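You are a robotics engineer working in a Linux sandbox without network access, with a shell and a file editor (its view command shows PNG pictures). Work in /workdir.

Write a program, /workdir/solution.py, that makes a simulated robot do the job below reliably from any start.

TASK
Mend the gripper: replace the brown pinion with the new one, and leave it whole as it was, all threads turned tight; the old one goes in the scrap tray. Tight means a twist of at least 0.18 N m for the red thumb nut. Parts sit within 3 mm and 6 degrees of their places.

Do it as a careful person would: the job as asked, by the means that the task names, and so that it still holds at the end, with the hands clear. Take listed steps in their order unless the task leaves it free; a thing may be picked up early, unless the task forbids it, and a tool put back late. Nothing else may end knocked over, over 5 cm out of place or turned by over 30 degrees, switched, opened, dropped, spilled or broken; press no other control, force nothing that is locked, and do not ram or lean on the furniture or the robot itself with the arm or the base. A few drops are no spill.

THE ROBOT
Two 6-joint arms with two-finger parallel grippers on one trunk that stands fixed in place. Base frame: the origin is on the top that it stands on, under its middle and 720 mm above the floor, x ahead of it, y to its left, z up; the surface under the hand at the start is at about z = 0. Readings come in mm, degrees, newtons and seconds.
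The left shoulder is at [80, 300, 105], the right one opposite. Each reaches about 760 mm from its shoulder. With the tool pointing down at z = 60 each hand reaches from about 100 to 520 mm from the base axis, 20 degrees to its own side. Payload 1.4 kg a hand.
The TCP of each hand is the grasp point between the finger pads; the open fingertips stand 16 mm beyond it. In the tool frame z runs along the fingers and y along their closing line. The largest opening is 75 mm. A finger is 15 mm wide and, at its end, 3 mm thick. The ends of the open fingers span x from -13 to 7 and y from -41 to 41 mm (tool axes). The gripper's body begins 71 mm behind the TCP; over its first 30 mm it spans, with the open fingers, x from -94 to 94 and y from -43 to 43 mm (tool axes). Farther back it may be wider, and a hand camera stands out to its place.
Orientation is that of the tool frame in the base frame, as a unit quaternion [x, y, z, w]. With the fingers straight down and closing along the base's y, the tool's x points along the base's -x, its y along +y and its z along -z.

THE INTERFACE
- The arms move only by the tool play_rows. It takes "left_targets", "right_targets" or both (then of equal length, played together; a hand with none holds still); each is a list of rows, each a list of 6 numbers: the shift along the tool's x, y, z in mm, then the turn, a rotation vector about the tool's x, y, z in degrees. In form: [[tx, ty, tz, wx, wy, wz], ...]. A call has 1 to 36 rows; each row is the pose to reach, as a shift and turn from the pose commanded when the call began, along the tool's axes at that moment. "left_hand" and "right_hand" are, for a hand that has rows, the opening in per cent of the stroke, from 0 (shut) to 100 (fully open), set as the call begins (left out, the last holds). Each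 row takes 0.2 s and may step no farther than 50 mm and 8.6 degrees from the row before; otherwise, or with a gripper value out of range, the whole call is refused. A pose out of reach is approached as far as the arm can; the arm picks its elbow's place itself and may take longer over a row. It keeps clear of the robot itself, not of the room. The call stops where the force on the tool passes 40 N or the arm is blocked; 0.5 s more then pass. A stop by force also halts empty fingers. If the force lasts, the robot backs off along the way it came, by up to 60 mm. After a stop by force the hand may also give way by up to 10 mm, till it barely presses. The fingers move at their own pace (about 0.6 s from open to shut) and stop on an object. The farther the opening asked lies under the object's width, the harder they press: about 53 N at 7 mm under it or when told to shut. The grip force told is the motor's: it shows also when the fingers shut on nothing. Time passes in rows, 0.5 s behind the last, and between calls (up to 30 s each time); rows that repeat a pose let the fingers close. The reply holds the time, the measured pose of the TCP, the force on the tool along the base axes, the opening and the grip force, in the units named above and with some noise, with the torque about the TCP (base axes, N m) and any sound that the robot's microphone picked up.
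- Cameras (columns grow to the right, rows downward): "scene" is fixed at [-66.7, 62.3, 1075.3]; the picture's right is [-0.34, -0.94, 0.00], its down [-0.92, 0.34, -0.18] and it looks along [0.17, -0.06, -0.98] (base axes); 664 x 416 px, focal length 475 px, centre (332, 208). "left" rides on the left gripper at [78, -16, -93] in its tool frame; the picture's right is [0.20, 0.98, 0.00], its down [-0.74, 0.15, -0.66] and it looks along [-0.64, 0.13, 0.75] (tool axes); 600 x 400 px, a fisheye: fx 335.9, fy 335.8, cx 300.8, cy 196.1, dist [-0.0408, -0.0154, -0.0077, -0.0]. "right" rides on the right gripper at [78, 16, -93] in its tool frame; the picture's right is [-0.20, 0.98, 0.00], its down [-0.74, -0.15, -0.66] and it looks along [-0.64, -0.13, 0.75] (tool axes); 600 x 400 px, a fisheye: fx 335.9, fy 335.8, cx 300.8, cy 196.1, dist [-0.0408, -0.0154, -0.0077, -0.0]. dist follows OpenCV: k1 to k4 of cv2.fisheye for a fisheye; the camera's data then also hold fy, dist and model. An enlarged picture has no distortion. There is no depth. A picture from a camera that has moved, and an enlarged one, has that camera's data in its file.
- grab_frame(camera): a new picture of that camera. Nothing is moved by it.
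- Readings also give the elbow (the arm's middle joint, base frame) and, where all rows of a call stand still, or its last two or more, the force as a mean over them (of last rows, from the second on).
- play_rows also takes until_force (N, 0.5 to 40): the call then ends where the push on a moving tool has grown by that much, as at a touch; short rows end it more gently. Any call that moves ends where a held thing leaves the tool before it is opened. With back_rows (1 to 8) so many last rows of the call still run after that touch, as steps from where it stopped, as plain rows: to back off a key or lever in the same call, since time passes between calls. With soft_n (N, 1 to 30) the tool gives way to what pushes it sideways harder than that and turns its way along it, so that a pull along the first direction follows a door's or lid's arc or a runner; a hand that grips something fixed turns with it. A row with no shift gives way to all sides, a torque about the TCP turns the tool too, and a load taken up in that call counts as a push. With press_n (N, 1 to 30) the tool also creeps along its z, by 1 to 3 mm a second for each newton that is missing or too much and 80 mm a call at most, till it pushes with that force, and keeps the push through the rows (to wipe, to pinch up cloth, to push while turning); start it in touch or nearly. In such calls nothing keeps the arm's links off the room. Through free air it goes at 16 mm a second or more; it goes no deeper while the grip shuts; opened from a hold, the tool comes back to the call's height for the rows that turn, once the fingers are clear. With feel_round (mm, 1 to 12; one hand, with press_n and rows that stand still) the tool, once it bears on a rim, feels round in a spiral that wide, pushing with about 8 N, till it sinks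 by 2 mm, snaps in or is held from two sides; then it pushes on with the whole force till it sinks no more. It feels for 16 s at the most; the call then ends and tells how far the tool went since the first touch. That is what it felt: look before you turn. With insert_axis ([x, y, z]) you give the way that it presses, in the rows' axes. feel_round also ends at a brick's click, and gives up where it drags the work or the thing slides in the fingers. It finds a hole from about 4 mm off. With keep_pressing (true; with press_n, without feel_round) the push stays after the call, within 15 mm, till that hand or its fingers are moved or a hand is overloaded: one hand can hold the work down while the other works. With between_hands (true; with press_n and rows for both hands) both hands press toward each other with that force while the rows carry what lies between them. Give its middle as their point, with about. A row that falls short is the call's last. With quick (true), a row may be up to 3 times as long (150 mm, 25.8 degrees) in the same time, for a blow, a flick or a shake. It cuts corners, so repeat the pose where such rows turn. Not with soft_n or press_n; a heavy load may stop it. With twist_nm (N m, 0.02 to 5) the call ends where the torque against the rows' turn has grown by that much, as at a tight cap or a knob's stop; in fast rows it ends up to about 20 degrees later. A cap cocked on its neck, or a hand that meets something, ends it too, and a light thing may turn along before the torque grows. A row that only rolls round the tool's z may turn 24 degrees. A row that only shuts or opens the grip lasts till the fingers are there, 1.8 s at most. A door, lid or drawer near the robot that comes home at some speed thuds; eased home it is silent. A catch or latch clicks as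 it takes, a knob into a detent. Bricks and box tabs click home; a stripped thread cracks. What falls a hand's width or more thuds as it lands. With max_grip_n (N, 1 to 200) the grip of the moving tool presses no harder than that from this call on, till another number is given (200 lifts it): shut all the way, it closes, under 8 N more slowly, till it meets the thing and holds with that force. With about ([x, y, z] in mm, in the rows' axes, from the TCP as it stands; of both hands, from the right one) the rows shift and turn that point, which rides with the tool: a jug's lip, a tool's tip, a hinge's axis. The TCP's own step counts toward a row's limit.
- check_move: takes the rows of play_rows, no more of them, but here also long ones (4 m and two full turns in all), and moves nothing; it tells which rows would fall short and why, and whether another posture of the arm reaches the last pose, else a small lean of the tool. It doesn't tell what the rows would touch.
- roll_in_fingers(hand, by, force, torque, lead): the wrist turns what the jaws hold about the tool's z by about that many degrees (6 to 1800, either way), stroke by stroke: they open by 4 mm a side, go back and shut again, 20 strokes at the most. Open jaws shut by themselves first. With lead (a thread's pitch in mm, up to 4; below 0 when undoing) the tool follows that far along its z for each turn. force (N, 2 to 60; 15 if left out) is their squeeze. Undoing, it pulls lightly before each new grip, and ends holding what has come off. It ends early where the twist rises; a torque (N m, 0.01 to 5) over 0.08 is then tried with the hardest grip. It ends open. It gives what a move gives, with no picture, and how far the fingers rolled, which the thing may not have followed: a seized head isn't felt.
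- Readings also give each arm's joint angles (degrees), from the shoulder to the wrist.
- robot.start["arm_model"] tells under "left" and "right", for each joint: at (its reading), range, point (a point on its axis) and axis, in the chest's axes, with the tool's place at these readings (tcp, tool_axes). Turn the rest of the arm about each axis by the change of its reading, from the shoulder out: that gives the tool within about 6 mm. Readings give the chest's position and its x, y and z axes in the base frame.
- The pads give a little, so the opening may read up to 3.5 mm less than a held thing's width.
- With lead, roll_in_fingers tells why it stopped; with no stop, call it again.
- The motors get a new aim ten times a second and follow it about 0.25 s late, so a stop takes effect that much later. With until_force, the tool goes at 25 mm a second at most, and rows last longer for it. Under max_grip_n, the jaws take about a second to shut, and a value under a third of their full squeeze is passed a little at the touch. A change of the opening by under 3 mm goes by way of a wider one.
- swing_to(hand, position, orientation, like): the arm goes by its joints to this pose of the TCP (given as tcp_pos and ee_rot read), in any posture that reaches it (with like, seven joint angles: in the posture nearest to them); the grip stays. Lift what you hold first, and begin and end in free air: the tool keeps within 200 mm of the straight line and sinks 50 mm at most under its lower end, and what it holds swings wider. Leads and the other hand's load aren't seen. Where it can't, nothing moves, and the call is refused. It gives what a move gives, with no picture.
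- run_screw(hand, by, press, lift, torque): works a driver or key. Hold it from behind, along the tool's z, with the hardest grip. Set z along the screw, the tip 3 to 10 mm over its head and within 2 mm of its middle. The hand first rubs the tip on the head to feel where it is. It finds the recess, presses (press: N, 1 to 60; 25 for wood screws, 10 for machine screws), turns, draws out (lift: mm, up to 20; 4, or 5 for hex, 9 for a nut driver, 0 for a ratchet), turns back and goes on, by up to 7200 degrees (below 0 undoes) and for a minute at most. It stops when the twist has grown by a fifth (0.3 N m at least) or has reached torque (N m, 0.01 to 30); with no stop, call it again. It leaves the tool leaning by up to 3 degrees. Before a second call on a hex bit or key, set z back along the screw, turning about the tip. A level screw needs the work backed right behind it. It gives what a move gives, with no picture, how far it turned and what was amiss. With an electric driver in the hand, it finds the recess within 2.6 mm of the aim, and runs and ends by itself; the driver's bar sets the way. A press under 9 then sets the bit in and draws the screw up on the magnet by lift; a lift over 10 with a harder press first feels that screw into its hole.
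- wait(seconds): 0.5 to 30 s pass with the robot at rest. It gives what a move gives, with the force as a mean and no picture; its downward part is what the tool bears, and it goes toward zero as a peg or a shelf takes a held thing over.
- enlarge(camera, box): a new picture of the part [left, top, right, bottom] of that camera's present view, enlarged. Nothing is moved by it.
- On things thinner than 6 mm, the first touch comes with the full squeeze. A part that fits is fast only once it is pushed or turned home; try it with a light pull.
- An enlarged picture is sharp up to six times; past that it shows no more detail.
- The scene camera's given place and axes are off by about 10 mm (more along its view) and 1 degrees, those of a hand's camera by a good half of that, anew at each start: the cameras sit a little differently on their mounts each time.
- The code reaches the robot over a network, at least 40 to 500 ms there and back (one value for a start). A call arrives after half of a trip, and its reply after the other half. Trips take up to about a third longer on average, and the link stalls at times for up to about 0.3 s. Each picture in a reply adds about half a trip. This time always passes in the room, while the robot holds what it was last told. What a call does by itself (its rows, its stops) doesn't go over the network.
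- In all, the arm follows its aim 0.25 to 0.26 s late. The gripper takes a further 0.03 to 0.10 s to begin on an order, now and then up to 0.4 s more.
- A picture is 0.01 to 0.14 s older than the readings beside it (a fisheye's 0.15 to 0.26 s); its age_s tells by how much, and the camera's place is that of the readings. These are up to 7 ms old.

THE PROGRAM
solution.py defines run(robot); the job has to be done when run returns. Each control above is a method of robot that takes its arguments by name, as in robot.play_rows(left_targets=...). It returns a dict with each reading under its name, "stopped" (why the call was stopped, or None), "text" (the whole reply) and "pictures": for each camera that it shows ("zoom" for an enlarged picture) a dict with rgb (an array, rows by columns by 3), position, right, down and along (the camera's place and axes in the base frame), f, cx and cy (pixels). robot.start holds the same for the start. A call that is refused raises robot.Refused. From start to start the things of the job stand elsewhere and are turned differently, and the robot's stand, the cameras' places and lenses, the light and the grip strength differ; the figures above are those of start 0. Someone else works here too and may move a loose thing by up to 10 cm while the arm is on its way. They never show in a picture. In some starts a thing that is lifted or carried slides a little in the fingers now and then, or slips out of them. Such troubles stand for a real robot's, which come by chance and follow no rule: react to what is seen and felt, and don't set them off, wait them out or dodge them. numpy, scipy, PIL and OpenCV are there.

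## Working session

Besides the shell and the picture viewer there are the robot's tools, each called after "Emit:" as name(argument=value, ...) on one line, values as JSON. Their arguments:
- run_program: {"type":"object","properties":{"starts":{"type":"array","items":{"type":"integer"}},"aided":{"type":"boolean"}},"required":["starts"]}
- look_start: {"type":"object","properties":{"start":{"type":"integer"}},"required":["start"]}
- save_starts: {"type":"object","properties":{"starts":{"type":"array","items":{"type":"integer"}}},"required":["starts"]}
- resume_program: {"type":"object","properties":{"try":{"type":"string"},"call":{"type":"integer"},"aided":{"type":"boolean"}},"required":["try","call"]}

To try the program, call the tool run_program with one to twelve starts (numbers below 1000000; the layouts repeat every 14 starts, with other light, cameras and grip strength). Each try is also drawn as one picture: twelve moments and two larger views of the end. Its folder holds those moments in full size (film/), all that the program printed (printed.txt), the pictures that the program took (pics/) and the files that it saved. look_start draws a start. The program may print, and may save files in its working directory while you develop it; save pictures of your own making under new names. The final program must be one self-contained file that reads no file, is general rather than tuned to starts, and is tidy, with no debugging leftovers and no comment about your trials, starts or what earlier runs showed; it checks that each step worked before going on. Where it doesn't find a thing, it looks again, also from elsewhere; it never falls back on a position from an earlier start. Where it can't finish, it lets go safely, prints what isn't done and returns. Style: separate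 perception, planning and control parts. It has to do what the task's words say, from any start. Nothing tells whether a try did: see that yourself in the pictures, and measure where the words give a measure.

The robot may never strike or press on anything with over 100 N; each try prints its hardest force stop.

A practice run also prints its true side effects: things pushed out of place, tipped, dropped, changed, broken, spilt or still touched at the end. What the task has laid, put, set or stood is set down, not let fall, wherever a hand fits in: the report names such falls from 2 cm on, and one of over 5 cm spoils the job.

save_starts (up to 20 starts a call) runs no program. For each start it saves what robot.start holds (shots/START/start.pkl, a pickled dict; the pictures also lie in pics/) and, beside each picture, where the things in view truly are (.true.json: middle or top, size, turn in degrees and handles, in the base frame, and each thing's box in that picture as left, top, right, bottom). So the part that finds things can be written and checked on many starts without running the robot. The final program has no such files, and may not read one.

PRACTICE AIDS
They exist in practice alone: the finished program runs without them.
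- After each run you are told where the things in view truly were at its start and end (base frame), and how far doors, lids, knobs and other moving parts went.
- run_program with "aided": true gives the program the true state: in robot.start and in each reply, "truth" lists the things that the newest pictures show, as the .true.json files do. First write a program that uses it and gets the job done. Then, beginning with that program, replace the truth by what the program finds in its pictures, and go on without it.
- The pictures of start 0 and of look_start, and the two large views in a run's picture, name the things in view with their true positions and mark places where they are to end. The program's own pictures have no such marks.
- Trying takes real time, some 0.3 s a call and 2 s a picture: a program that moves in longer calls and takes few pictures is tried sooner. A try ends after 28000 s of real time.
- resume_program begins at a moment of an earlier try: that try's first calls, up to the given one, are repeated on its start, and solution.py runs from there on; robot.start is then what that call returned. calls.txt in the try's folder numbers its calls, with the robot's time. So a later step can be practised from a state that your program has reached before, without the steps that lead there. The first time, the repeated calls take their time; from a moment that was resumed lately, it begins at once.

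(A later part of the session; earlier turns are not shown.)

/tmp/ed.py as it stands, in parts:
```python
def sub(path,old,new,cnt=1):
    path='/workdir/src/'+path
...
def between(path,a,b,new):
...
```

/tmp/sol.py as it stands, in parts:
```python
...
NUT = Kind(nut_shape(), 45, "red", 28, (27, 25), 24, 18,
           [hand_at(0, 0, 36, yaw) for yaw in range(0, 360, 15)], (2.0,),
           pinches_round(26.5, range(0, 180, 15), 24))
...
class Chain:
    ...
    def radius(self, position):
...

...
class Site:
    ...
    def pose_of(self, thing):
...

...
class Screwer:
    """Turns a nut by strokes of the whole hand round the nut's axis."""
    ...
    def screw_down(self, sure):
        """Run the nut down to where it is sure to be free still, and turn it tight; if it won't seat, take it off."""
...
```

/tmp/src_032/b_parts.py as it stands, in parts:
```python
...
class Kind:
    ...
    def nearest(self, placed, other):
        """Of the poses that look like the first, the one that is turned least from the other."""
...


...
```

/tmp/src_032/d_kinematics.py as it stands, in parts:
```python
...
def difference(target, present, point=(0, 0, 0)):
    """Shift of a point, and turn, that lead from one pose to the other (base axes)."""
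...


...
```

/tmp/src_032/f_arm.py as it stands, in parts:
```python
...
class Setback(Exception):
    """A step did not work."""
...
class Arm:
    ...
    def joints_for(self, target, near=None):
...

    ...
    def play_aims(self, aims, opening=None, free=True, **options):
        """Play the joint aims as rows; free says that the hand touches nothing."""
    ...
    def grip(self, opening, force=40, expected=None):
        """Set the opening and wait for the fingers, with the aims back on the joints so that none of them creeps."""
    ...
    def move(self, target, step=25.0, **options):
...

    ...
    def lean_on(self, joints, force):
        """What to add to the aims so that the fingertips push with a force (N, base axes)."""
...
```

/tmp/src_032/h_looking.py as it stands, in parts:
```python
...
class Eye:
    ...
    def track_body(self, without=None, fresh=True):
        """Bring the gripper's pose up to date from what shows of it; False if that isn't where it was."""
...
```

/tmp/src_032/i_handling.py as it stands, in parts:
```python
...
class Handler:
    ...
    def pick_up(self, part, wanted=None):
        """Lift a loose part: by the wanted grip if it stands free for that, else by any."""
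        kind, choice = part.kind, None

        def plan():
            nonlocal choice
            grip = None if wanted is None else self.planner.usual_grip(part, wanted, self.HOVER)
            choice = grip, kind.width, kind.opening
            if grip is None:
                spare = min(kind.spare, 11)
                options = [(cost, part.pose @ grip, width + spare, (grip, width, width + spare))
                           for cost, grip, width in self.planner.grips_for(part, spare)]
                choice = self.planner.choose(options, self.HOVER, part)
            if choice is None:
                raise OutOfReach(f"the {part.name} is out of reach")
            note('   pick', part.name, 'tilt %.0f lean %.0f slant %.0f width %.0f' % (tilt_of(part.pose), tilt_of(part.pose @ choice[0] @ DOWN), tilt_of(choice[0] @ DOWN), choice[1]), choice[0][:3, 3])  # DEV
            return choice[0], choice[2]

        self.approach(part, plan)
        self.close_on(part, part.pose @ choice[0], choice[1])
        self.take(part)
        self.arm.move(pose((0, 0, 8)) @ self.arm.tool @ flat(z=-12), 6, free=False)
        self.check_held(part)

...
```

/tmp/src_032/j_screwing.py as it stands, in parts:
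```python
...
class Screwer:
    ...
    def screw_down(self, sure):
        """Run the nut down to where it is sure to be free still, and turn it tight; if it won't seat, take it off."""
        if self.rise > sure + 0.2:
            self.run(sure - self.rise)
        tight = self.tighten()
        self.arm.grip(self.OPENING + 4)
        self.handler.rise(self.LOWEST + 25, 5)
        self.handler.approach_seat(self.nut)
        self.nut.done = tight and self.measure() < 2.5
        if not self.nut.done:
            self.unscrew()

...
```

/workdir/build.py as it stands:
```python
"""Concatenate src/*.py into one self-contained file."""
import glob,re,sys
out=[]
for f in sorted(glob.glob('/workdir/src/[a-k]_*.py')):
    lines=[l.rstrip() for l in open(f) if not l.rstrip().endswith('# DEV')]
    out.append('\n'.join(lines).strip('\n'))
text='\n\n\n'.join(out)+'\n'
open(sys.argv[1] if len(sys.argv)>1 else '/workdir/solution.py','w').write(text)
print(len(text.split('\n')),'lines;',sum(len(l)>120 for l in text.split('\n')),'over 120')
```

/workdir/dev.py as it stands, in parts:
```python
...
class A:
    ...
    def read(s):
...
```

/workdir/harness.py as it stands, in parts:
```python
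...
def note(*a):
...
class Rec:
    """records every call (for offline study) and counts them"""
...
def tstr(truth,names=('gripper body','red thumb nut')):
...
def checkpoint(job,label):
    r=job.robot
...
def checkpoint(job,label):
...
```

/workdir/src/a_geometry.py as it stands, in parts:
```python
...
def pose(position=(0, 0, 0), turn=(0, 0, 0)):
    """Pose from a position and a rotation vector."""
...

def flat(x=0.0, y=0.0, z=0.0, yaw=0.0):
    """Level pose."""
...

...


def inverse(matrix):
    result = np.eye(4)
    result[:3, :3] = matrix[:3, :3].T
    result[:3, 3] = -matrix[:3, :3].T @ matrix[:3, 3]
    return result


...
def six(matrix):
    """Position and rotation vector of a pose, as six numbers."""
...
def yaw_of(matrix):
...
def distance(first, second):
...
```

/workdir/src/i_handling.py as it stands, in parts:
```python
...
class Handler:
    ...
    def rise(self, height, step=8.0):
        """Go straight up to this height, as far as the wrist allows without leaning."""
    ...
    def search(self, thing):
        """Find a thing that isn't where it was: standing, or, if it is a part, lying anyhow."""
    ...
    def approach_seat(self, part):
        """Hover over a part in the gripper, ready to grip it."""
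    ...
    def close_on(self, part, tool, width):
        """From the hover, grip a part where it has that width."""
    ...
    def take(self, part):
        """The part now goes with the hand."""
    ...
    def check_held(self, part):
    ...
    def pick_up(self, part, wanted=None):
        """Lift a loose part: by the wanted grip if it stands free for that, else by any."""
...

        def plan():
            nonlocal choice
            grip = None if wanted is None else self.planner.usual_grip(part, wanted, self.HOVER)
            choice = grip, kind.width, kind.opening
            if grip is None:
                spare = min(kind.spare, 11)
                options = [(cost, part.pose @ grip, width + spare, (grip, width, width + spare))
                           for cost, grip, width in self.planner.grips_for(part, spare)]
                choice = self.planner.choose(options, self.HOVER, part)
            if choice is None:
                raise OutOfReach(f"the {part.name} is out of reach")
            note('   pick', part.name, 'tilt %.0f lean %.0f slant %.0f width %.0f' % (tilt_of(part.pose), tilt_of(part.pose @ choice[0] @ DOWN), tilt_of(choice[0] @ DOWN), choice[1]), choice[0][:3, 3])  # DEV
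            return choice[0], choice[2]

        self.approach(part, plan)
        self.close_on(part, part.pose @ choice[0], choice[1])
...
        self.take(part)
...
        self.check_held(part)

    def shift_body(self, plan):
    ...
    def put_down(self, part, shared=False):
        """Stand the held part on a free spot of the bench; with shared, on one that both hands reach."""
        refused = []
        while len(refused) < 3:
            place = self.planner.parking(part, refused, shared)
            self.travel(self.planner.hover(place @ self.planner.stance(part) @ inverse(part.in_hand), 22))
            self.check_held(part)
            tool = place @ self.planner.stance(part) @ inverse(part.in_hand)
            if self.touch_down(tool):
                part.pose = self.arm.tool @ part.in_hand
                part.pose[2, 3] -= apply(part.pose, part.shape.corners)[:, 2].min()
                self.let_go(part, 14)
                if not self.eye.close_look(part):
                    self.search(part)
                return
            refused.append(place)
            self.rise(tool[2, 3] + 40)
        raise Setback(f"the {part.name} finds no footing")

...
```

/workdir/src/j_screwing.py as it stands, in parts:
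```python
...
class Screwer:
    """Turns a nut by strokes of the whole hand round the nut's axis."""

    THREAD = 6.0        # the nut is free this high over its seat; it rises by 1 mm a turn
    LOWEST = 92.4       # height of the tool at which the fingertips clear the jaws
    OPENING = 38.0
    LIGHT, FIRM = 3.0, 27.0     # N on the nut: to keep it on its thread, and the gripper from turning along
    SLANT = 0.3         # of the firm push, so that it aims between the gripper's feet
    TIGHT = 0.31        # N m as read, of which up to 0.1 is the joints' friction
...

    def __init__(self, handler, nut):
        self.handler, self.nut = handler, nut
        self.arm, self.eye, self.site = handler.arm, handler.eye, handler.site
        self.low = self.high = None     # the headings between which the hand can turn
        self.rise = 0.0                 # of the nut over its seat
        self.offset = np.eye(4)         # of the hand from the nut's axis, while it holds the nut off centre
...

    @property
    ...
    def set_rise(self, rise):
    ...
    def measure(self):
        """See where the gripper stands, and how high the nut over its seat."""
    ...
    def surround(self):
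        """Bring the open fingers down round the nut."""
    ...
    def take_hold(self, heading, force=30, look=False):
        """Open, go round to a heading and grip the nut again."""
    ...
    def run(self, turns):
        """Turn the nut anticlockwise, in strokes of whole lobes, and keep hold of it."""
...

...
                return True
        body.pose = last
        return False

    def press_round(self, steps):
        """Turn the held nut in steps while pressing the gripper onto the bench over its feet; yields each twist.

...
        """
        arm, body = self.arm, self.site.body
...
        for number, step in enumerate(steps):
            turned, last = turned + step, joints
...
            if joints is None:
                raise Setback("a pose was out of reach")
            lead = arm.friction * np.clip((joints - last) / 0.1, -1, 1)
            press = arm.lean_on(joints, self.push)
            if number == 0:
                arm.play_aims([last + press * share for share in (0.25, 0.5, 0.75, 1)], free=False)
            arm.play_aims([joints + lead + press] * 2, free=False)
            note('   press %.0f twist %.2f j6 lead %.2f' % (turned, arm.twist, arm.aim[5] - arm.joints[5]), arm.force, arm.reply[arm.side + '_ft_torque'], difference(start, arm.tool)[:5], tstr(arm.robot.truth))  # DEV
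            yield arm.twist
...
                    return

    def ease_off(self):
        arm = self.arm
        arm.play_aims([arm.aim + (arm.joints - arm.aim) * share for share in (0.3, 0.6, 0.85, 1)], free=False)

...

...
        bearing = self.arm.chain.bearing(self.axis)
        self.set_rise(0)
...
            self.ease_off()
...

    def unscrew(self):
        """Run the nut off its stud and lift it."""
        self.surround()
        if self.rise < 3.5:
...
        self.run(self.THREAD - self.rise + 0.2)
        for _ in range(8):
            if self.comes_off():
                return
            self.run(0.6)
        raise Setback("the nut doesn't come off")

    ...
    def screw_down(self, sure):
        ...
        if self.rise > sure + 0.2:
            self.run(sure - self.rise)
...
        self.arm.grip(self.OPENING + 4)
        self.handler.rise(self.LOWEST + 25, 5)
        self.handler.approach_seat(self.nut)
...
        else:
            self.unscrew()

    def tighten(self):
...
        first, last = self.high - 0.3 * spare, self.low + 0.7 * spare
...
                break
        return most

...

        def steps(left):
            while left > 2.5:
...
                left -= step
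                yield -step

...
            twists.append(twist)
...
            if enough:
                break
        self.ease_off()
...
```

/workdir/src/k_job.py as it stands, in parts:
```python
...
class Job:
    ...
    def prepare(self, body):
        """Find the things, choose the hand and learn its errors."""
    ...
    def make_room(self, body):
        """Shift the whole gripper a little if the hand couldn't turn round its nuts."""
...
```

```bash
cd /workdir && cat > /tmp/e34.py <<'E'
import sys; sys.path.insert(0,'/tmp')
from ed import *
sub('a_geometry.py','''def inverse(matrix):''','''def swivel(centre, angle):
    """A turn round the upright line through a point."""
    return pose(centre) @ flat(yaw=angle) @ pose(-centre)


def inverse(matrix):''')
sub('j_screwing.py','''    TIGHT = 0.31        # N m as read, of which up to 0.1 is the joints' friction
''','''    TIGHT = 0.31        # N m as read, of which up to 0.1 is the joints' friction
    SQUARE = (45, 10, 70, -15, 30)      # headings, from outward, at which the hand presses evenly
''')
sub('j_screwing.py','''while it holds the nut off centre
''','''while it holds the nut off centre
        self.dragged = False            # whether the gripper turned along with the last pressed turn
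''')
between('j_screwing.py','    def press_round(self, steps):','    def ease_off(self):','''    def follow_body(self, unseen):
        """See the gripper, which may have turned along with the nut by up to an angle; whether it showed."""
        body, last = self.site.body, self.site.body.pose
        for share in (0, 0.5, 1):
            body.pose = swivel(self.axis, share * unseen) @ last
            if self.eye.track_body(self.nut, fresh=share == 0):
                return True
        body.pose = last
        return False

    def press_round(self, steps):
        """Turn the held nut in steps while pressing the gripper onto the bench over its feet; yields each twist.

        It ends early where the gripper turns along.
        """
        arm, body = self.arm, self.site.body
        start, joints, stood, turned, seen = arm.tool, arm.joints, body.pose, 0.0, 0.0
        self.dragged = False
        for number, step in enumerate(steps):
            turned, last = turned + step, joints
            joints = arm.joints_for(swivel(start[:3, 3], turned) @ start, last)
            if joints is None:
                raise Setback("a pose was out of reach")
            lead = arm.friction * np.clip((joints - last) / 0.1, -1, 1)
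            press = arm.lean_on(joints, self.push)
            if number == 0:
                arm.play_aims([last + press * share for share in (0.25, 0.5, 0.75, 1)], free=False)
            arm.play_aims([joints + lead + press] * 2, free=False)
            note('   press %.0f twist %.2f j6 lead %.2f' % (turned, arm.twist, arm.aim[5] - arm.joints[5]), arm.force, arm.reply[arm.side + '_ft_torque'], difference(start, arm.tool)[:5], tstr(arm.robot.truth))  # DEV
            yield arm.twist
            if number % 2 == 1 and self.follow_body(turned - seen):
                seen, self.dragged = turned, yaw_of(inverse(stood) @ body.pose) * np.sign(step) > 4
                if self.dragged:
                    note('   DRAGGED %.1f' % yaw_of(inverse(stood) @ body.pose))  # DEV
                    return

''')
between('j_screwing.py','    def unscrew(self):','        self.run(self.THREAD - self.rise + 0.2)','''    def loosen(self):
        """Turn a nut that may be tight by one lobe."""
        bearing = self.arm.chain.bearing(self.axis)
        self.set_rise(0)
        for heading in (self.heading - 20, *(bearing + turn - NUT.period for turn in self.SQUARE)):
            self.take_hold(np.clip(heading, self.low, self.high - NUT.period), 60)
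            list(self.press_round([NUT.period / 4] * 4))
            self.ease_off()
            if not self.dragged:
                return self.set_rise(NUT.period / 360)
        raise Setback("the nut doesn't come loose")

    def unscrew(self):
        """Run the nut off its stud and lift it."""
        self.surround()
        if self.rise < 3.5:
            self.loosen()
''')
between('j_screwing.py','        tight = self.tighten()',None,'''        twist = self.tighten()
        self.arm.grip(self.OPENING + 4)
        self.handler.rise(self.LOWEST + 25, 5)
        self.handler.approach_seat(self.nut)
        self.nut.done = twist > self.TIGHT - 0.07 and self.measure() < 2.5
        if self.nut.done:
            print(f"A thumb nut is turned tight, with a twist of {twist:.2f} N m as read.")
        else:
            self.unscrew()

    def tighten(self):
        """Turn on stroke by stroke till the twist is reached, or the gripper keeps turning along; the most twist."""
        spare, bearing = max(self.high - self.low - 170, 0), self.arm.chain.bearing(self.axis)
        first, last = self.high - 0.3 * spare, self.low + 0.7 * spare
        most, drags, seated = 0.0, 0, False
        for _ in range(int(1700 / (first - last)) + len(self.SQUARE)):
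            self.take_hold(np.clip(bearing + self.SQUARE[drags], last + 40, first) if seated else first, 60, look=True)
            angle = self.heading - last
            twist = self.wind(angle)
            most, drags, seated = max(most, twist), drags + self.dragged, self.dragged or twist > 0.2
            self.set_rise(0 if seated else self.rise - angle / 360)
            if most >= self.TIGHT or drags == len(self.SQUARE):
                break
        return most

    def wind(self, angle):
        """Turn the held nut clockwise by up to an angle, to one step past tight; the most twist that lasted."""
        twists, most = [0.0, 0.0], 0.0

        def steps(left):
            while left > 2.5:
                step = min(3.5 if max(twists[-2:]) > 0.13 or len(twists) < 4 else 12, left)
                left -= step
                yield -step

        for twist in self.press_round(steps(angle)):
            twists.append(twist)
            enough, most = most >= self.TIGHT, max(most, np.mean(twists[-3:]), min(twists[-2:]) - 0.02)
            if enough:
                break
        self.ease_off()
        return most
''')
sub('i_handling.py','''        self.close_on(part, part.pose @ choice[0], choice[1])
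        self.take(part)
        self.arm.move(pose((0, 0, 8)) @ self.arm.tool @ flat(z=-12), 6, free=False)
        self.check_held(part)
''','''        self.close_on(part, part.pose @ choice[0], choice[1])
        start, lay, stood = arm.tool, part.pose, body.pose
        self.take(part)
        arm.move(pose((0, 0, 8)) @ start @ flat(z=-12), 6, free=False)
        if distance(lay, stood) < 75 and self.eye.track_body() and body.pose[2, 3] > stood[2, 3] + 4:
            arm.move(start, 2, free=False)
            body.pose, part.pose, part.in_hand = stood, lay, None
            raise Setback(f"the whole gripper comes along with the {part.name}")
        self.check_held(part)
''')
sub('i_handling.py','''        kind, choice = part.kind, None
''','''        arm, body, kind, choice = self.arm, self.site.body, part.kind, None
''')
sub('i_handling.py','''            self.search(part)
        off = six(part.kind.nearest(''','''            self.search(part)
        for twin in site.twins(part):   # it may sit in the seat of a part that is just like it
            if twin.fitted is None and distance(part.pose, body.pose @ twin.seat) < 6 and part.kind is NUT:
                part.seat, twin.seat = twin.seat, part.seat
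        off = six(part.kind.nearest(''')
E
python /tmp/e34.py; grep -n "twins" src/*.py
```

```text
src/e_finding.py:218:        twins = [self.pose_of(part) for part in self.parts if part.kind is thing.kind and part is not thing
src/e_finding.py:230:                if ground < 0.55 or any(distance(guess, twin) < 22 for twin in twins):
src/i_handling.py:479:        for twin in site.twins(part):   # it may sit in the seat of a part that is just like it
```

```bash
cd /workdir && python - <<'E'
import sys; sys.path.insert(0,'/tmp')
from ed import *
between('i_handling.py','        for twin in site.twins(part):','        off = six(part.kind.nearest(','''        for other in site.nuts if part.kind is NUT else ():     # a nut fits either stud
            if other.fitted is None and distance(part.pose, body.pose @ other.seat) < 6:
                part.seat, other.seat = other.seat, part.seat
''')
E
cat > bench2.py <<'E'
import sys; sys.path.insert(0,'/workdir')
from harness import *
from k_job import *
def run(robot):
    job=Job(Rec(robot));site=job.site
    job.prepare(site.body);job.make_room(site.body)
    checkpoint(job,'ready')
    h=job.main;arm=h.arm
    nuts=sorted(site.nuts,key=lambda n:arm.chain.radius(site.pose_of(n)[:3,3]))
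    for k in (0,3,4,0):
        s=Screwer(h,nuts[0]);s.surround()
        note('radius',arm.chain.radius(s.axis));note('LOOSEN')
        s.loosen()
        if k: s.run(k/8)
        note('HEADING',k)
        s.screw_down(5)
    note('LOOSEN')
    job.work if 0 else None
E
cp bench2.py solution.py; python build.py /tmp/sol.py; python /tmp/unused.py
```

```text
2856 lines; 0 over 120
def __add__
undefined set()
```

Emit:
run_program(starts=[110,112,54,56,101,109], aided=true)

```text
start 110: the program ran to its end; ended at 417 s after 328 calls; force stops 0; side effects: none; picture: runs/034_start110/film.png
truly, at the start (base frame, mm): gripper body middle [179.0, 201.0, 31.0], turned -80.0 degrees; new pinion middle [119.0, 66.0, 5.0], turned 21.0 degrees; yellow jaw middle [188.0, 216.0, 52.0], turned -80.0 degrees; yellow jaw middle [171.0, 187.0, 52.0], turned 100.0 degrees; slotted cover middle [179.0, 201.0, 53.0], turned -80.0 degrees; red thumb nut middle [169.0, 258.0, 69.0], turned -80.0 degrees; red thumb nut middle [190.0, 144.0, 69.0], turned -80.0 degrees; brown pinion middle [179.0, 201.0, 33.0], turned -80.0 degrees; grip scrap top [238.0, 420.0, 4.0], turned -132.0 degrees; scrap tray middle [238.0, 420.0, 14.0], turned -132.0 degrees; leaflet middle [487.0, 369.0, 133.0], turned -104.0 degrees
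truly, at the end (base frame, mm): gripper body middle [204.0, 187.0, 31.0], turned -81.0 degrees; new pinion middle [119.0, 66.0, 5.0], turned 21.0 degrees; yellow jaw middle [213.0, 201.0, 52.0], turned -81.0 degrees; yellow jaw middle [195.0, 173.0, 52.0], turned 99.0 degrees; slotted cover middle [204.0, 187.0, 53.0], turned -81.0 degrees; red thumb nut middle [194.0, 244.0, 69.0], turned -108.0 degrees; red thumb nut middle [213.0, 130.0, 69.0], turned -80.0 degrees; brown pinion middle [204.0, 187.0, 33.0], turned -81.0 degrees; grip scrap top [238.0, 420.0, 4.0], turned -132.0 degrees; scrap tray middle [238.0, 420.0, 14.0], turned -132.0 degrees; leaflet middle [487.0, 369.0, 133.0], turned -104.0 degrees
A thumb nut is turned tight, with a twist of 0.36 N m as read.
A thumb nut is turned tight, with a twist of 0.35 N m as read.
A thumb nut is turned tight, with a twist of 0.37 N m as read.
A thumb nut is turned tight, with a twist of 0.36 N m as read.

start 112: the program ran to its end; ended at 445 s after 333 calls; force stops 0; side effects: none; picture: runs/034_start112/film.png
truly, at the start (base frame, mm): gripper body middle [198.0, -205.0, 31.0], turned -2.0 degrees; new pinion middle [49.0, -535.0, 5.0], turned 100.0 degrees; yellow jaw middle [186.0, -194.0, 52.0], turned -2.0 degrees; yellow jaw middle [210.0, -217.0, 52.0], turned 178.0 degrees; slotted cover middle [198.0, -205.0, 53.0], turned -2.0 degrees; red thumb nut middle [140.0, -203.0, 69.0], turned -2.0 degrees; red thumb nut middle [256.0, -208.0, 69.0], turned -2.0 degrees; brown pinion middle [198.0, -205.0, 33.0], turned -2.0 degrees; grip scrap top [112.0, 156.0, 4.0], turned -83.0 degrees; leaflet middle [486.0, -97.0, 133.0], turned -103.0 degrees; scrap tray middle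 [112.0, 156.0, 14.0], turned -83.0 degrees
truly, at the end (base frame, mm): gripper body middle [223.0, -196.0, 31.0], turned -2.0 degrees; new pinion middle [49.0, -535.0, 5.0], turned 100.0 degrees; yellow jaw middle [212.0, -185.0, 52.0], turned -1.0 degrees; yellow jaw middle [234.0, -208.0, 52.0], turned 178.0 degrees; slotted cover middle [223.0, -196.0, 53.0], turned -2.0 degrees; red thumb nut middle [165.0, -194.0, 69.0], turned -32.0 degrees; red thumb nut middle [281.0, -198.0, 69.0], turned -2.0 degrees; brown pinion middle [223.0, -196.0, 33.0], turned -5.0 degrees; grip scrap top [112.0, 156.0, 4.0], turned -83.0 degrees; leaflet middle [486.0, -97.0, 133.0], turned -103.0 degrees; scrap tray middle [112.0, 156.0, 14.0], turned -83.0 degrees
A thumb nut is turned tight, with a twist of 0.42 N m as read.
A thumb nut is turned tight, with a twist of 0.43 N m as read.
A thumb nut is turned tight, with a twist of 0.38 N m as read.
A thumb nut is turned tight, with a twist of 0.39 N m as read.

start 54: the program ran to its end; ended at 501 s after 329 calls; force stops 0; side effects: none; picture: runs/034_start54/film.png
truly, at the start (base frame, mm): gripper body middle [179.0, 201.0, 31.0], turned -80.0 degrees; new pinion middle [119.0, 66.0, 5.0], turned 21.0 degrees; yellow jaw middle [188.0, 216.0, 52.0], turned -80.0 degrees; yellow jaw middle [171.0, 187.0, 52.0], turned 100.0 degrees; slotted cover middle [179.0, 201.0, 53.0], turned -80.0 degrees; red thumb nut middle [169.0, 258.0, 69.0], turned -80.0 degrees; red thumb nut middle [190.0, 144.0, 69.0], turned -80.0 degrees; brown pinion middle [179.0, 201.0, 33.0], turned -80.0 degrees; grip scrap top [238.0, 420.0, 4.0], turned -132.0 degrees; scrap tray middle [238.0, 420.0, 14.0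], turned -132.0 degrees; leaflet middle [487.0, 369.0, 133.0], turned -104.0 degrees
truly, at the end (base frame, mm): gripper body middle [200.0, 181.0, 31.0], turned -83.0 degrees; new pinion middle [119.0, 66.0, 5.0], turned 21.0 degrees; yellow jaw middle [210.0, 194.0, 52.0], turned -83.0 degrees; yellow jaw middle [190.0, 168.0, 52.0], turned 97.0 degrees; slotted cover middle [200.0, 181.0, 53.0], turned -83.0 degrees; red thumb nut middle [192.0, 238.0, 69.0], turned -112.0 degrees; red thumb nut middle [207.0, 123.0, 69.0], turned -83.0 degrees; brown pinion middle [200.0, 181.0, 33.0], turned -86.0 degrees; grip scrap top [238.0, 420.0, 4.0], turned -132.0 degrees; scrap tray middle [238.0, 420.0, 14.0], turned -132.0 degrees; leaflet middle [487.0, 369.0, 133.0], turned -104.0 degrees
A thumb nut is turned tight, with a twist of 0.38 N m as read.
A thumb nut is turned tight, with a twist of 0.39 N m as read.
A thumb nut is turned tight, with a twist of 0.37 N m as read.
A thumb nut is turned tight, with a twist of 0.42 N m as read.

start 56: the program ran to its end; ended at 375 s after 319 calls; force stops 0; side effects: none; picture: runs/034_start56/film.png
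truly, at the start (base frame, mm): gripper body middle [198.0, -205.0, 31.0], turned -2.0 degrees; new pinion middle [49.0, -535.0, 5.0], turned 100.0 degrees; yellow jaw middle [186.0, -194.0, 52.0], turned -2.0 degrees; yellow jaw middle [210.0, -217.0, 52.0], turned 178.0 degrees; slotted cover middle [198.0, -205.0, 53.0], turned -2.0 degrees; red thumb nut middle [140.0, -203.0, 69.0], turned -2.0 degrees; red thumb nut middle [256.0, -208.0, 69.0], turned -2.0 degrees; brown pinion middle [198.0, -205.0, 33.0], turned -2.0 degrees; grip scrap top [112.0, 156.0, 4.0], turned -83.0 degrees; leaflet middle [486.0, -97.0, 133.0], turned -103.0 degrees; scrap tray middle [112.0, 156.0, 14.0], turned -83.0 degrees
truly, at the end (base frame, mm): gripper body middle [217.0, -197.0, 31.0], turned -6.0 degrees; new pinion middle [49.0, -535.0, 5.0], turned 100.0 degrees; yellow jaw middle [205.0, -185.0, 52.0], turned -6.0 degrees; yellow jaw middle [228.0, -209.0, 52.0], turned 174.0 degrees; slotted cover middle [217.0, -197.0, 53.0], turned -6.0 degrees; red thumb nut middle [159.0, -191.0, 69.0], turned -34.0 degrees; red thumb nut middle [274.0, -203.0, 69.0], turned -6.0 degrees; brown pinion middle [217.0, -197.0, 33.0], turned -6.0 degrees; grip scrap top [112.0, 156.0, 4.0], turned -83.0 degrees; leaflet middle [486.0, -97.0, 133.0], turned -103.0 degrees; scrap tray middle [112.0, 156.0, 14.0], turned -83.0 degrees
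A thumb nut is turned tight, with a twist of 0.40 N m as read.
A thumb nut is turned tight, with a twist of 0.33 N m as read.
A thumb nut is turned tight, with a twist of 0.42 N m as read.
A thumb nut is turned tight, with a twist of 0.38 N m as read.

start 101: the program ran to its end; ended at 474 s after 310 calls; force stops 0; side effects: none; picture: runs/034_start101/film.png
truly, at the start (base frame, mm): gripper body middle [231.0, -352.0, 31.0], turned -56.0 degrees; new pinion middle [43.0, -434.0, 5.0], turned -107.0 degrees; yellow jaw middle [233.0, -336.0, 52.0], turned -56.0 degrees; yellow jaw middle [228.0, -369.0, 52.0], turned 124.0 degrees; slotted cover middle [231.0, -352.0, 53.0], turned -56.0 degrees; red thumb nut middle [198.0, -304.0, 69.0], turned -56.0 degrees; red thumb nut middle [263.0, -400.0, 69.0], turned -56.0 degrees; brown pinion middle [231.0, -352.0, 33.0], turned -56.0 degrees; grip scrap top [294.0, -127.0, 4.0], turned 102.0 degrees; leaflet middle [535.0, -217.0, 133.0], turned -89.0 degrees; scrap tray middle [294.0, -127.0, 14.0], turned 102.0 degrees
truly, at the end (base frame, mm): gripper body middle [263.0, -355.0, 31.0], turned -43.0 degrees; new pinion middle [43.0, -434.0, 5.0], turned -107.0 degrees; yellow jaw middle [262.0, -339.0, 52.0], turned -42.0 degrees; yellow jaw middle [264.0, -371.0, 52.0], turned 138.0 degrees; slotted cover middle [263.0, -355.0, 53.0], turned -43.0 degrees; red thumb nut middle [220.0, -315.0, 69.0], turned -72.0 degrees; red thumb nut middle [306.0, -394.0, 69.0], turned -43.0 degrees; brown pinion middle [263.0, -355.0, 33.0], turned -46.0 degrees; grip scrap top [294.0, -127.0, 4.0], turned 102.0 degrees; scrap tray middle [294.0, -127.0, 14.0], turned 102.0 degrees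; leaflet middle [535.0, -217.0, 133.0], turned -89.0 degrees
A thumb nut is turned tight, with a twist of 0.40 N m as read.
A thumb nut is turned tight, with a twist of 0.43 N m as read.
A thumb nut is turned tight, with a twist of 0.36 N m as read.
A thumb nut is turned tight, with a twist of 0.39 N m as read.

start 109: the program ran to its end; ended at 444 s after 337 calls; force stops 0; side effects: none; picture: runs/034_start109/film.png
truly, at the start (base frame, mm): gripper body middle [203.0, 215.0, 31.0], turned -95.0 degrees; new pinion middle [95.0, 134.0, 5.0], turned -104.0 degrees; yellow jaw middle [215.0, 227.0, 52.0], turned -95.0 degrees; yellow jaw middle [191.0, 204.0, 52.0], turned 85.0 degrees; slotted cover middle [203.0, 215.0, 53.0], turned -95.0 degrees; red thumb nut middle [207.0, 273.0, 69.0], turned -95.0 degrees; red thumb nut middle [198.0, 158.0, 69.0], turned -95.0 degrees; brown pinion middle [203.0, 215.0, 33.0], turned -95.0 degrees; grip scrap top [156.0, 456.0, 4.0], turned -113.0 degrees; leaflet middle [430.0, 294.0, 133.0], turned -69.0 degrees; scrap tray middle [156.0, 456.0, 14.0], turned -113.0 degrees
truly, at the end (base frame, mm): gripper body middle [204.0, 207.0, 31.0], turned -101.0 degrees; new pinion middle [95.0, 134.0, 5.0], turned -104.0 degrees; yellow jaw middle [217.0, 216.0, 52.0], turned -101.0 degrees; yellow jaw middle [191.0, 197.0, 52.0], turned 79.0 degrees; slotted cover middle [204.0, 207.0, 53.0], turned -101.0 degrees; red thumb nut middle [215.0, 264.0, 69.0], turned -129.0 degrees; red thumb nut middle [193.0, 150.0, 69.0], turned -101.0 degrees; brown pinion middle [204.0, 207.0, 33.0], turned -104.0 degrees; grip scrap top [156.0, 456.0, 4.0], turned -113.0 degrees; leaflet middle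 [430.0, 294.0, 133.0], turned -69.0 degrees; scrap tray middle [156.0, 456.0, 14.0], turned -113.0 degrees
A thumb nut is turned tight, with a twist of 0.38 N m as read.
A thumb nut is turned tight, with a twist of 0.41 N m as read.
A thumb nut is turned tight, with a twist of 0.38 N m as read.
A thumb nut is turned tight, with a twist of 0.39 N m as read.
```

```bash
cd /workdir && python build.py && wc -l solution.py && cp solution.py /tmp/sol.py && python /tmp/unused.py; awk 'length>120' solution.py | wc -l; rm -rf /tmp/src_035; cp -r src /tmp/src_035; cp solution.py /tmp/solution_035.py; wc -l src/*; ls; ls runs 2>/dev/null | tail
```

```text
2856 lines; 0 over 120
2855 solution.py
def __add__
undefined set()
0
      0 src/__pycache__
    248 src/a_geometry.py
    213 src/b_parts.py
    240 src/c_view.py
    169 src/d_kinematics.py
    348 src/e_finding.py
    248 src/f_arm.py
    264 src/g_planning.py
    190 src/h_looking.py
    485 src/i_handling.py
    261 src/j_screwing.py
    237 src/k_job.py
   2903 total
__pycache__
bench1.py
bench2.py
build.py
calls.py
dev.py
drops.py
ev.sh
exp.py
harness.py
log.txt
mkdev.py
mont.py
moved.py
pics
pm.py
runs
shots
show.py
solution.py
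src
start0
stub_drops.py
t1.py
t10.py
t11.py
t12.py
t13.py
t14.py
t15.py
t16.py
t17.py
t18.py
t19.py
t2.py
t20.py
t21.py
t22.py
t23.py
t24.py
t25.py
t26.py
t27.py
t28.py
t29.py
t3.py
t30.py
t31.py
t32.py
t33.py
t34.py
t35.py
t36.py
t37.py
t38.py
t39.py
t4.py
t40.py
t5.py
t6.py
t7.py
t8.py
t9.py
tools.py
tr.py
033_start110
033_start112
033_start54
033_start56
034_start101
034_start109
034_start110
034_start112
034_start54
034_start56wc: src/__pycache__: Is a directory
```

```bash
cd /workdir && cat src/j_screwing.py
```

```text
from i_handling import *  # DEV


# =============================================================================
# Control: the thumb nuts
# =============================================================================

class Screwer:
    """Turns a nut by strokes of the whole hand round the nut's axis."""

    THREAD = 6.0        # the nut is free this high over its seat; it rises by 1 mm a turn
    LOWEST = 92.4       # height of the tool at which the fingertips clear the jaws
    OPENING = 38.0
    LIGHT, FIRM = 3.0, 27.0     # N on the nut: to keep it on its thread, and the gripper from turning along
    SLANT = 0.3         # of the firm push, so that it aims between the gripper's feet
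    TIGHT = 0.31        # N m as read, of which up to 0.1 is the joints' friction
    SQUARE = (45, 10, 70, -15, 30)      # headings, from outward, at which the hand presses evenly

    def __init__(self, handler, nut):
        self.handler, self.nut = handler, nut
        self.arm, self.eye, self.site = handler.arm, handler.eye, handler.site
        self.low = self.high = None     # the headings between which the hand can turn
        self.rise = 0.0                 # of the nut over its seat
        self.offset = np.eye(4)         # of the hand from the nut's axis, while it holds the nut off centre
        self.dragged = False            # whether the gripper turned along with the last pressed turn

    @property
    def axis(self):
        return (self.site.body.pose @ self.nut.seat)[:3, 3]

    @property
    def heading(self):
        bearing = self.arm.chain.bearing(self.axis)
        return bearing + wrap(heading_of(self.arm.tool) - bearing)

    @property
    def push(self):
        return self.FIRM * (self.site.body.pose[:3, :3] @ (-self.SLANT * np.sign(self.nut.seat[0, 3]), 0, -1))

    def tool_at(self, heading, lift=0.0):
        x, y, z = self.axis
        z += max(self.LOWEST - COVER_TOP, NUT.grips[0][2, 3] + self.rise)
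        return hand_at(x, y, z + lift, heading) @ self.offset

    def set_rise(self, rise):
        self.rise = float(np.clip(rise, 0, self.THREAD))
        self.nut.fitted = flat(z=self.rise) @ self.nut.seat

    def measure(self):
        """See where the gripper stands, and how high the nut over its seat."""
        if not (self.eye.track_body(self.nut) and self.eye.measure_fitted(self.nut)):
            raise Setback("the nut doesn't show on its stud")
        return self.nut.fitted[2, 3] - COVER_TOP

    def find_sweep(self):
        self.low, self.high = self.handler.planner.sweep_of(self.axis, self.LOWEST, self.push)
        note('   sweep', self.low, self.high, 'bearing %.0f' % self.arm.chain.bearing(self.axis))  # DEV
        if self.high - self.low < NUT.period:
            raise Setback("the hand has no room to turn the nut")

    def surround(self):
        """Bring the open fingers down round the nut."""
        self.handler.approach_seat(self.nut)
        self.set_rise(self.measure())
        self.find_sweep()
        self.arm.move(self.tool_at(self.heading, 12), 10)
        self.arm.move(self.tool_at(self.heading), 4)

    def arc(self, angle, step, lift=0.0):
        """Joint readings for a turn of the hand round the nut."""
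        path, start = [self.arm.joints], self.heading
        count = int(abs(angle) / step) + 1
        for share in np.arange(1, count + 1) / count:
            path.append(self.arm.joints_for(self.tool_at(start + angle * share, lift * share), path[-1]))
            if path[-1] is None:
                raise Setback("a pose was out of reach")
        return path[1:]

    def take_hold(self, heading, force=30, look=False):
        """Open, go round to a heading and grip the nut again."""
        arm = self.arm
        if arm.opening < self.OPENING - 3:
            arm.grip(self.OPENING)
        self.offset = np.eye(4)
        if look:
            self.eye.track_body(self.nut)
        arm.follow(self.arc(heading - self.heading, 14), quick=True)
        note('   hold', difference(self.tool_at(self.heading), arm.tool))  # DEV
        arm.settle(self.tool_at(self.heading), across=1.0, height=1.2, turn=1.0, tries=2)
        if not arm.shut_on(NUT.width, force):
            raise Setback("the fingers missed the nut")

    def stroke(self, angle):
        """Turn the held nut anticlockwise by an angle."""
        arm = self.arm
        path = self.arc(angle, 12, np.clip(self.rise + angle / 360, 0, self.THREAD) - self.rise)
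        aims = [aim + arm.lean_on(joints, np.array([0, 0, -self.LIGHT])) for joints, aim in zip(path, arm.leads(path))]
        arm.play_aims(aims + aims[-1:], free=False, quick=True)
        self.set_rise(self.rise + angle / 360)
        note('   stroke %.0f rise %.2f' % (angle, self.rise), difference(self.tool_at(self.heading), arm.tool), 'w %.1f tw %.2f' % (arm.opening, arm.twist), 't', arm.reply['time'], tstr(arm.robot.truth))  # DEV

    def run(self, turns):
        """Turn the nut anticlockwise, in strokes of whole lobes, and keep hold of it."""
        lobes, most = round(abs(turns) * 360 / NUT.period), int((self.high - self.low) / NUT.period)
        count = int(np.ceil(lobes / most))
        for number in range(count):
            angle = np.sign(turns) * NUT.period * ((lobes + number) // count)
            self.take_hold((self.low + self.high - angle) / 2, look=number % 3 == 2)
            self.stroke(angle)

    def follow_body(self, unseen):
        """See the gripper, which may have turned along with the nut by up to an angle; whether it showed."""
        body, last = self.site.body, self.site.body.pose
        for share in (0, 0.5, 1):
            body.pose = swivel(self.axis, share * unseen) @ last
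            if self.eye.track_body(self.nut, fresh=share == 0):
                return True
        body.pose = last
        return False

    def press_round(self, steps):
        """Turn the held nut in steps while pressing the gripper onto the bench over its feet; yields each twist.

        It ends early where the gripper turns along.
        """
        arm, body = self.arm, self.site.body
        start, joints, stood, turned, seen = arm.tool, arm.joints, body.pose, 0.0, 0.0
        self.dragged = False
        for number, step in enumerate(steps):
            turned, last = turned + step, joints
            joints = arm.joints_for(swivel(start[:3, 3], turned) @ start, last)
            if joints is None:
                raise Setback("a pose was out of reach")
            lead = arm.friction * np.clip((joints - last) / 0.1, -1, 1)
            press = arm.lean_on(joints, self.push)
            if number == 0:
                arm.play_aims([last + press * share for share in (0.25, 0.5, 0.75, 1)], free=False)
            arm.play_aims([joints + lead + press] * 2, free=False)
            note('   press %.0f twist %.2f j6 lead %.2f' % (turned, arm.twist, arm.aim[5] - arm.joints[5]), arm.force, arm.reply[arm.side + '_ft_torque'], difference(start, arm.tool)[:5], tstr(arm.robot.truth))  # DEV
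            yield arm.twist
            if number % 2 == 1 and self.follow_body(turned - seen):
                seen, self.dragged = turned, yaw_of(inverse(stood) @ body.pose) * np.sign(step) > 4
                if self.dragged:
                    note('   DRAGGED %.1f' % yaw_of(inverse(stood) @ body.pose))  # DEV
                    return

    def ease_off(self):
        arm = self.arm
        arm.play_aims([arm.aim + (arm.joints - arm.aim) * share for share in (0.3, 0.6, 0.85, 1)], free=False)

    # ---- off

    def loosen(self):
        """Turn a nut that may be tight by one lobe."""
        bearing = self.arm.chain.bearing(self.axis)
        self.set_rise(0)
        for heading in (self.heading - 20, *(bearing + turn - NUT.period for turn in self.SQUARE)):
            self.take_hold(np.clip(heading, self.low, self.high - NUT.period), 60)
            list(self.press_round([NUT.period / 4] * 4))
            self.ease_off()
            if not self.dragged:
                return self.set_rise(NUT.period / 360)
        raise Setback("the nut doesn't come loose")

    def unscrew(self):
        """Run the nut off its stud and lift it."""
        self.surround()
        if self.rise < 3.5:
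            self.loosen()
        self.run(self.THREAD - self.rise + 0.2)
        for _ in range(8):
            if self.comes_off():
                return
            self.run(0.6)
        raise Setback("the nut doesn't come off")

    def comes_off(self):
        """Lift the nut a little, and further only if the gripper stays behind."""
        arm, nut, body = self.arm, self.nut, self.site.body
        start, before = arm.tool, body.pose
        self.handler.take(nut)
        for lift in (4, 6, 8):
            if arm.tool[2, 3] - start[2, 3] < 3:
                arm.move(pose((0, 0, lift)) @ start, 1.5, free=False)
        lifted = arm.tool[2, 3] - start[2, 3]
        stays = self.eye.track_body() and self.axis[2] - (before @ nut.seat)[2, 3] < 1.5
        note('   lifted %.1f' % lifted, stays, tstr(arm.robot.truth))  # DEV
        if not stays or lifted < 2.5:
            arm.move(start, 1.5, free=False)
            body.pose, nut.in_hand = before, None
            self.set_rise(self.THREAD)
            return False
        arm.move(pose((0, 0, 14)) @ start, 4)
        self.handler.check_held(nut)
        return True

    # ---- on

    def start(self):
        """Set the held nut on its stud and screw it on."""
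        nut = self.nut
        turn = yaw_of(inverse(nut.seat) @ self.handler.choose_grip(nut) @ nut.in_hand)
        self.handler.lower_into(nut, flat(z=self.THREAD) @ nut.seat @ flat(yaw=turn))
        nut.in_hand = None
        self.set_rise(self.THREAD)
        self.find_sweep()
        self.offset = inverse(self.tool_at(self.heading)) @ self.arm.tool
        self.stroke(self.low - self.heading)
        self.screw_down(0.8)

    def resume(self):
        """Go on with a nut that is on its stud, at a height that is only seen."""
        self.surround()
        self.screw_down(2.5)

    def screw_down(self, sure):
        """Run the nut down to where it is sure to be free still, and turn it tight; if it won't seat, take it off."""
        if self.rise > sure + 0.2:
            self.run(sure - self.rise)
        twist = self.tighten()
        self.arm.grip(self.OPENING + 4)
        self.handler.rise(self.LOWEST + 25, 5)
        self.handler.approach_seat(self.nut)
        self.nut.done = twist > self.TIGHT - 0.07 and self.measure() < 2.5
        if self.nut.done:
            print(f"A thumb nut is turned tight, with a twist of {twist:.2f} N m as read.")
        else:
            self.unscrew()

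    def tighten(self):
        """Turn on stroke by stroke till the twist is reached, or the gripper keeps turning along; the most twist."""
        spare, bearing = max(self.high - self.low - 170, 0), self.arm.chain.bearing(self.axis)
        first, last = self.high - 0.3 * spare, self.low + 0.7 * spare
        most, drags, seated = 0.0, 0, False
        for _ in range(int(1700 / (first - last)) + len(self.SQUARE)):
            self.take_hold(np.clip(bearing + self.SQUARE[drags], last + 40, first) if seated else first, 60, look=True)
            angle = self.heading - last
            twist = self.wind(angle)
            most, drags, seated = max(most, twist), drags + self.dragged, self.dragged or twist > 0.2
            self.set_rise(0 if seated else self.rise - angle / 360)
            if most >= self.TIGHT or drags == len(self.SQUARE):
                break
        return most

    def wind(self, angle):
        """Turn the held nut clockwise by up to an angle, to one step past tight; the most twist that lasted."""
        twists, most = [0.0, 0.0], 0.0

        def steps(left):
            while left > 2.5:
                step = min(3.5 if max(twists[-2:]) > 0.13 or len(twists) < 4 else 12, left)
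                left -= step
                yield -step

        for twist in self.press_round(steps(angle)):
            twists.append(twist)
            enough, most = most >= self.TIGHT, max(most, np.mean(twists[-3:]), min(twists[-2:]) - 0.02)
            if enough:
                break
        self.ease_off()
        return most
```

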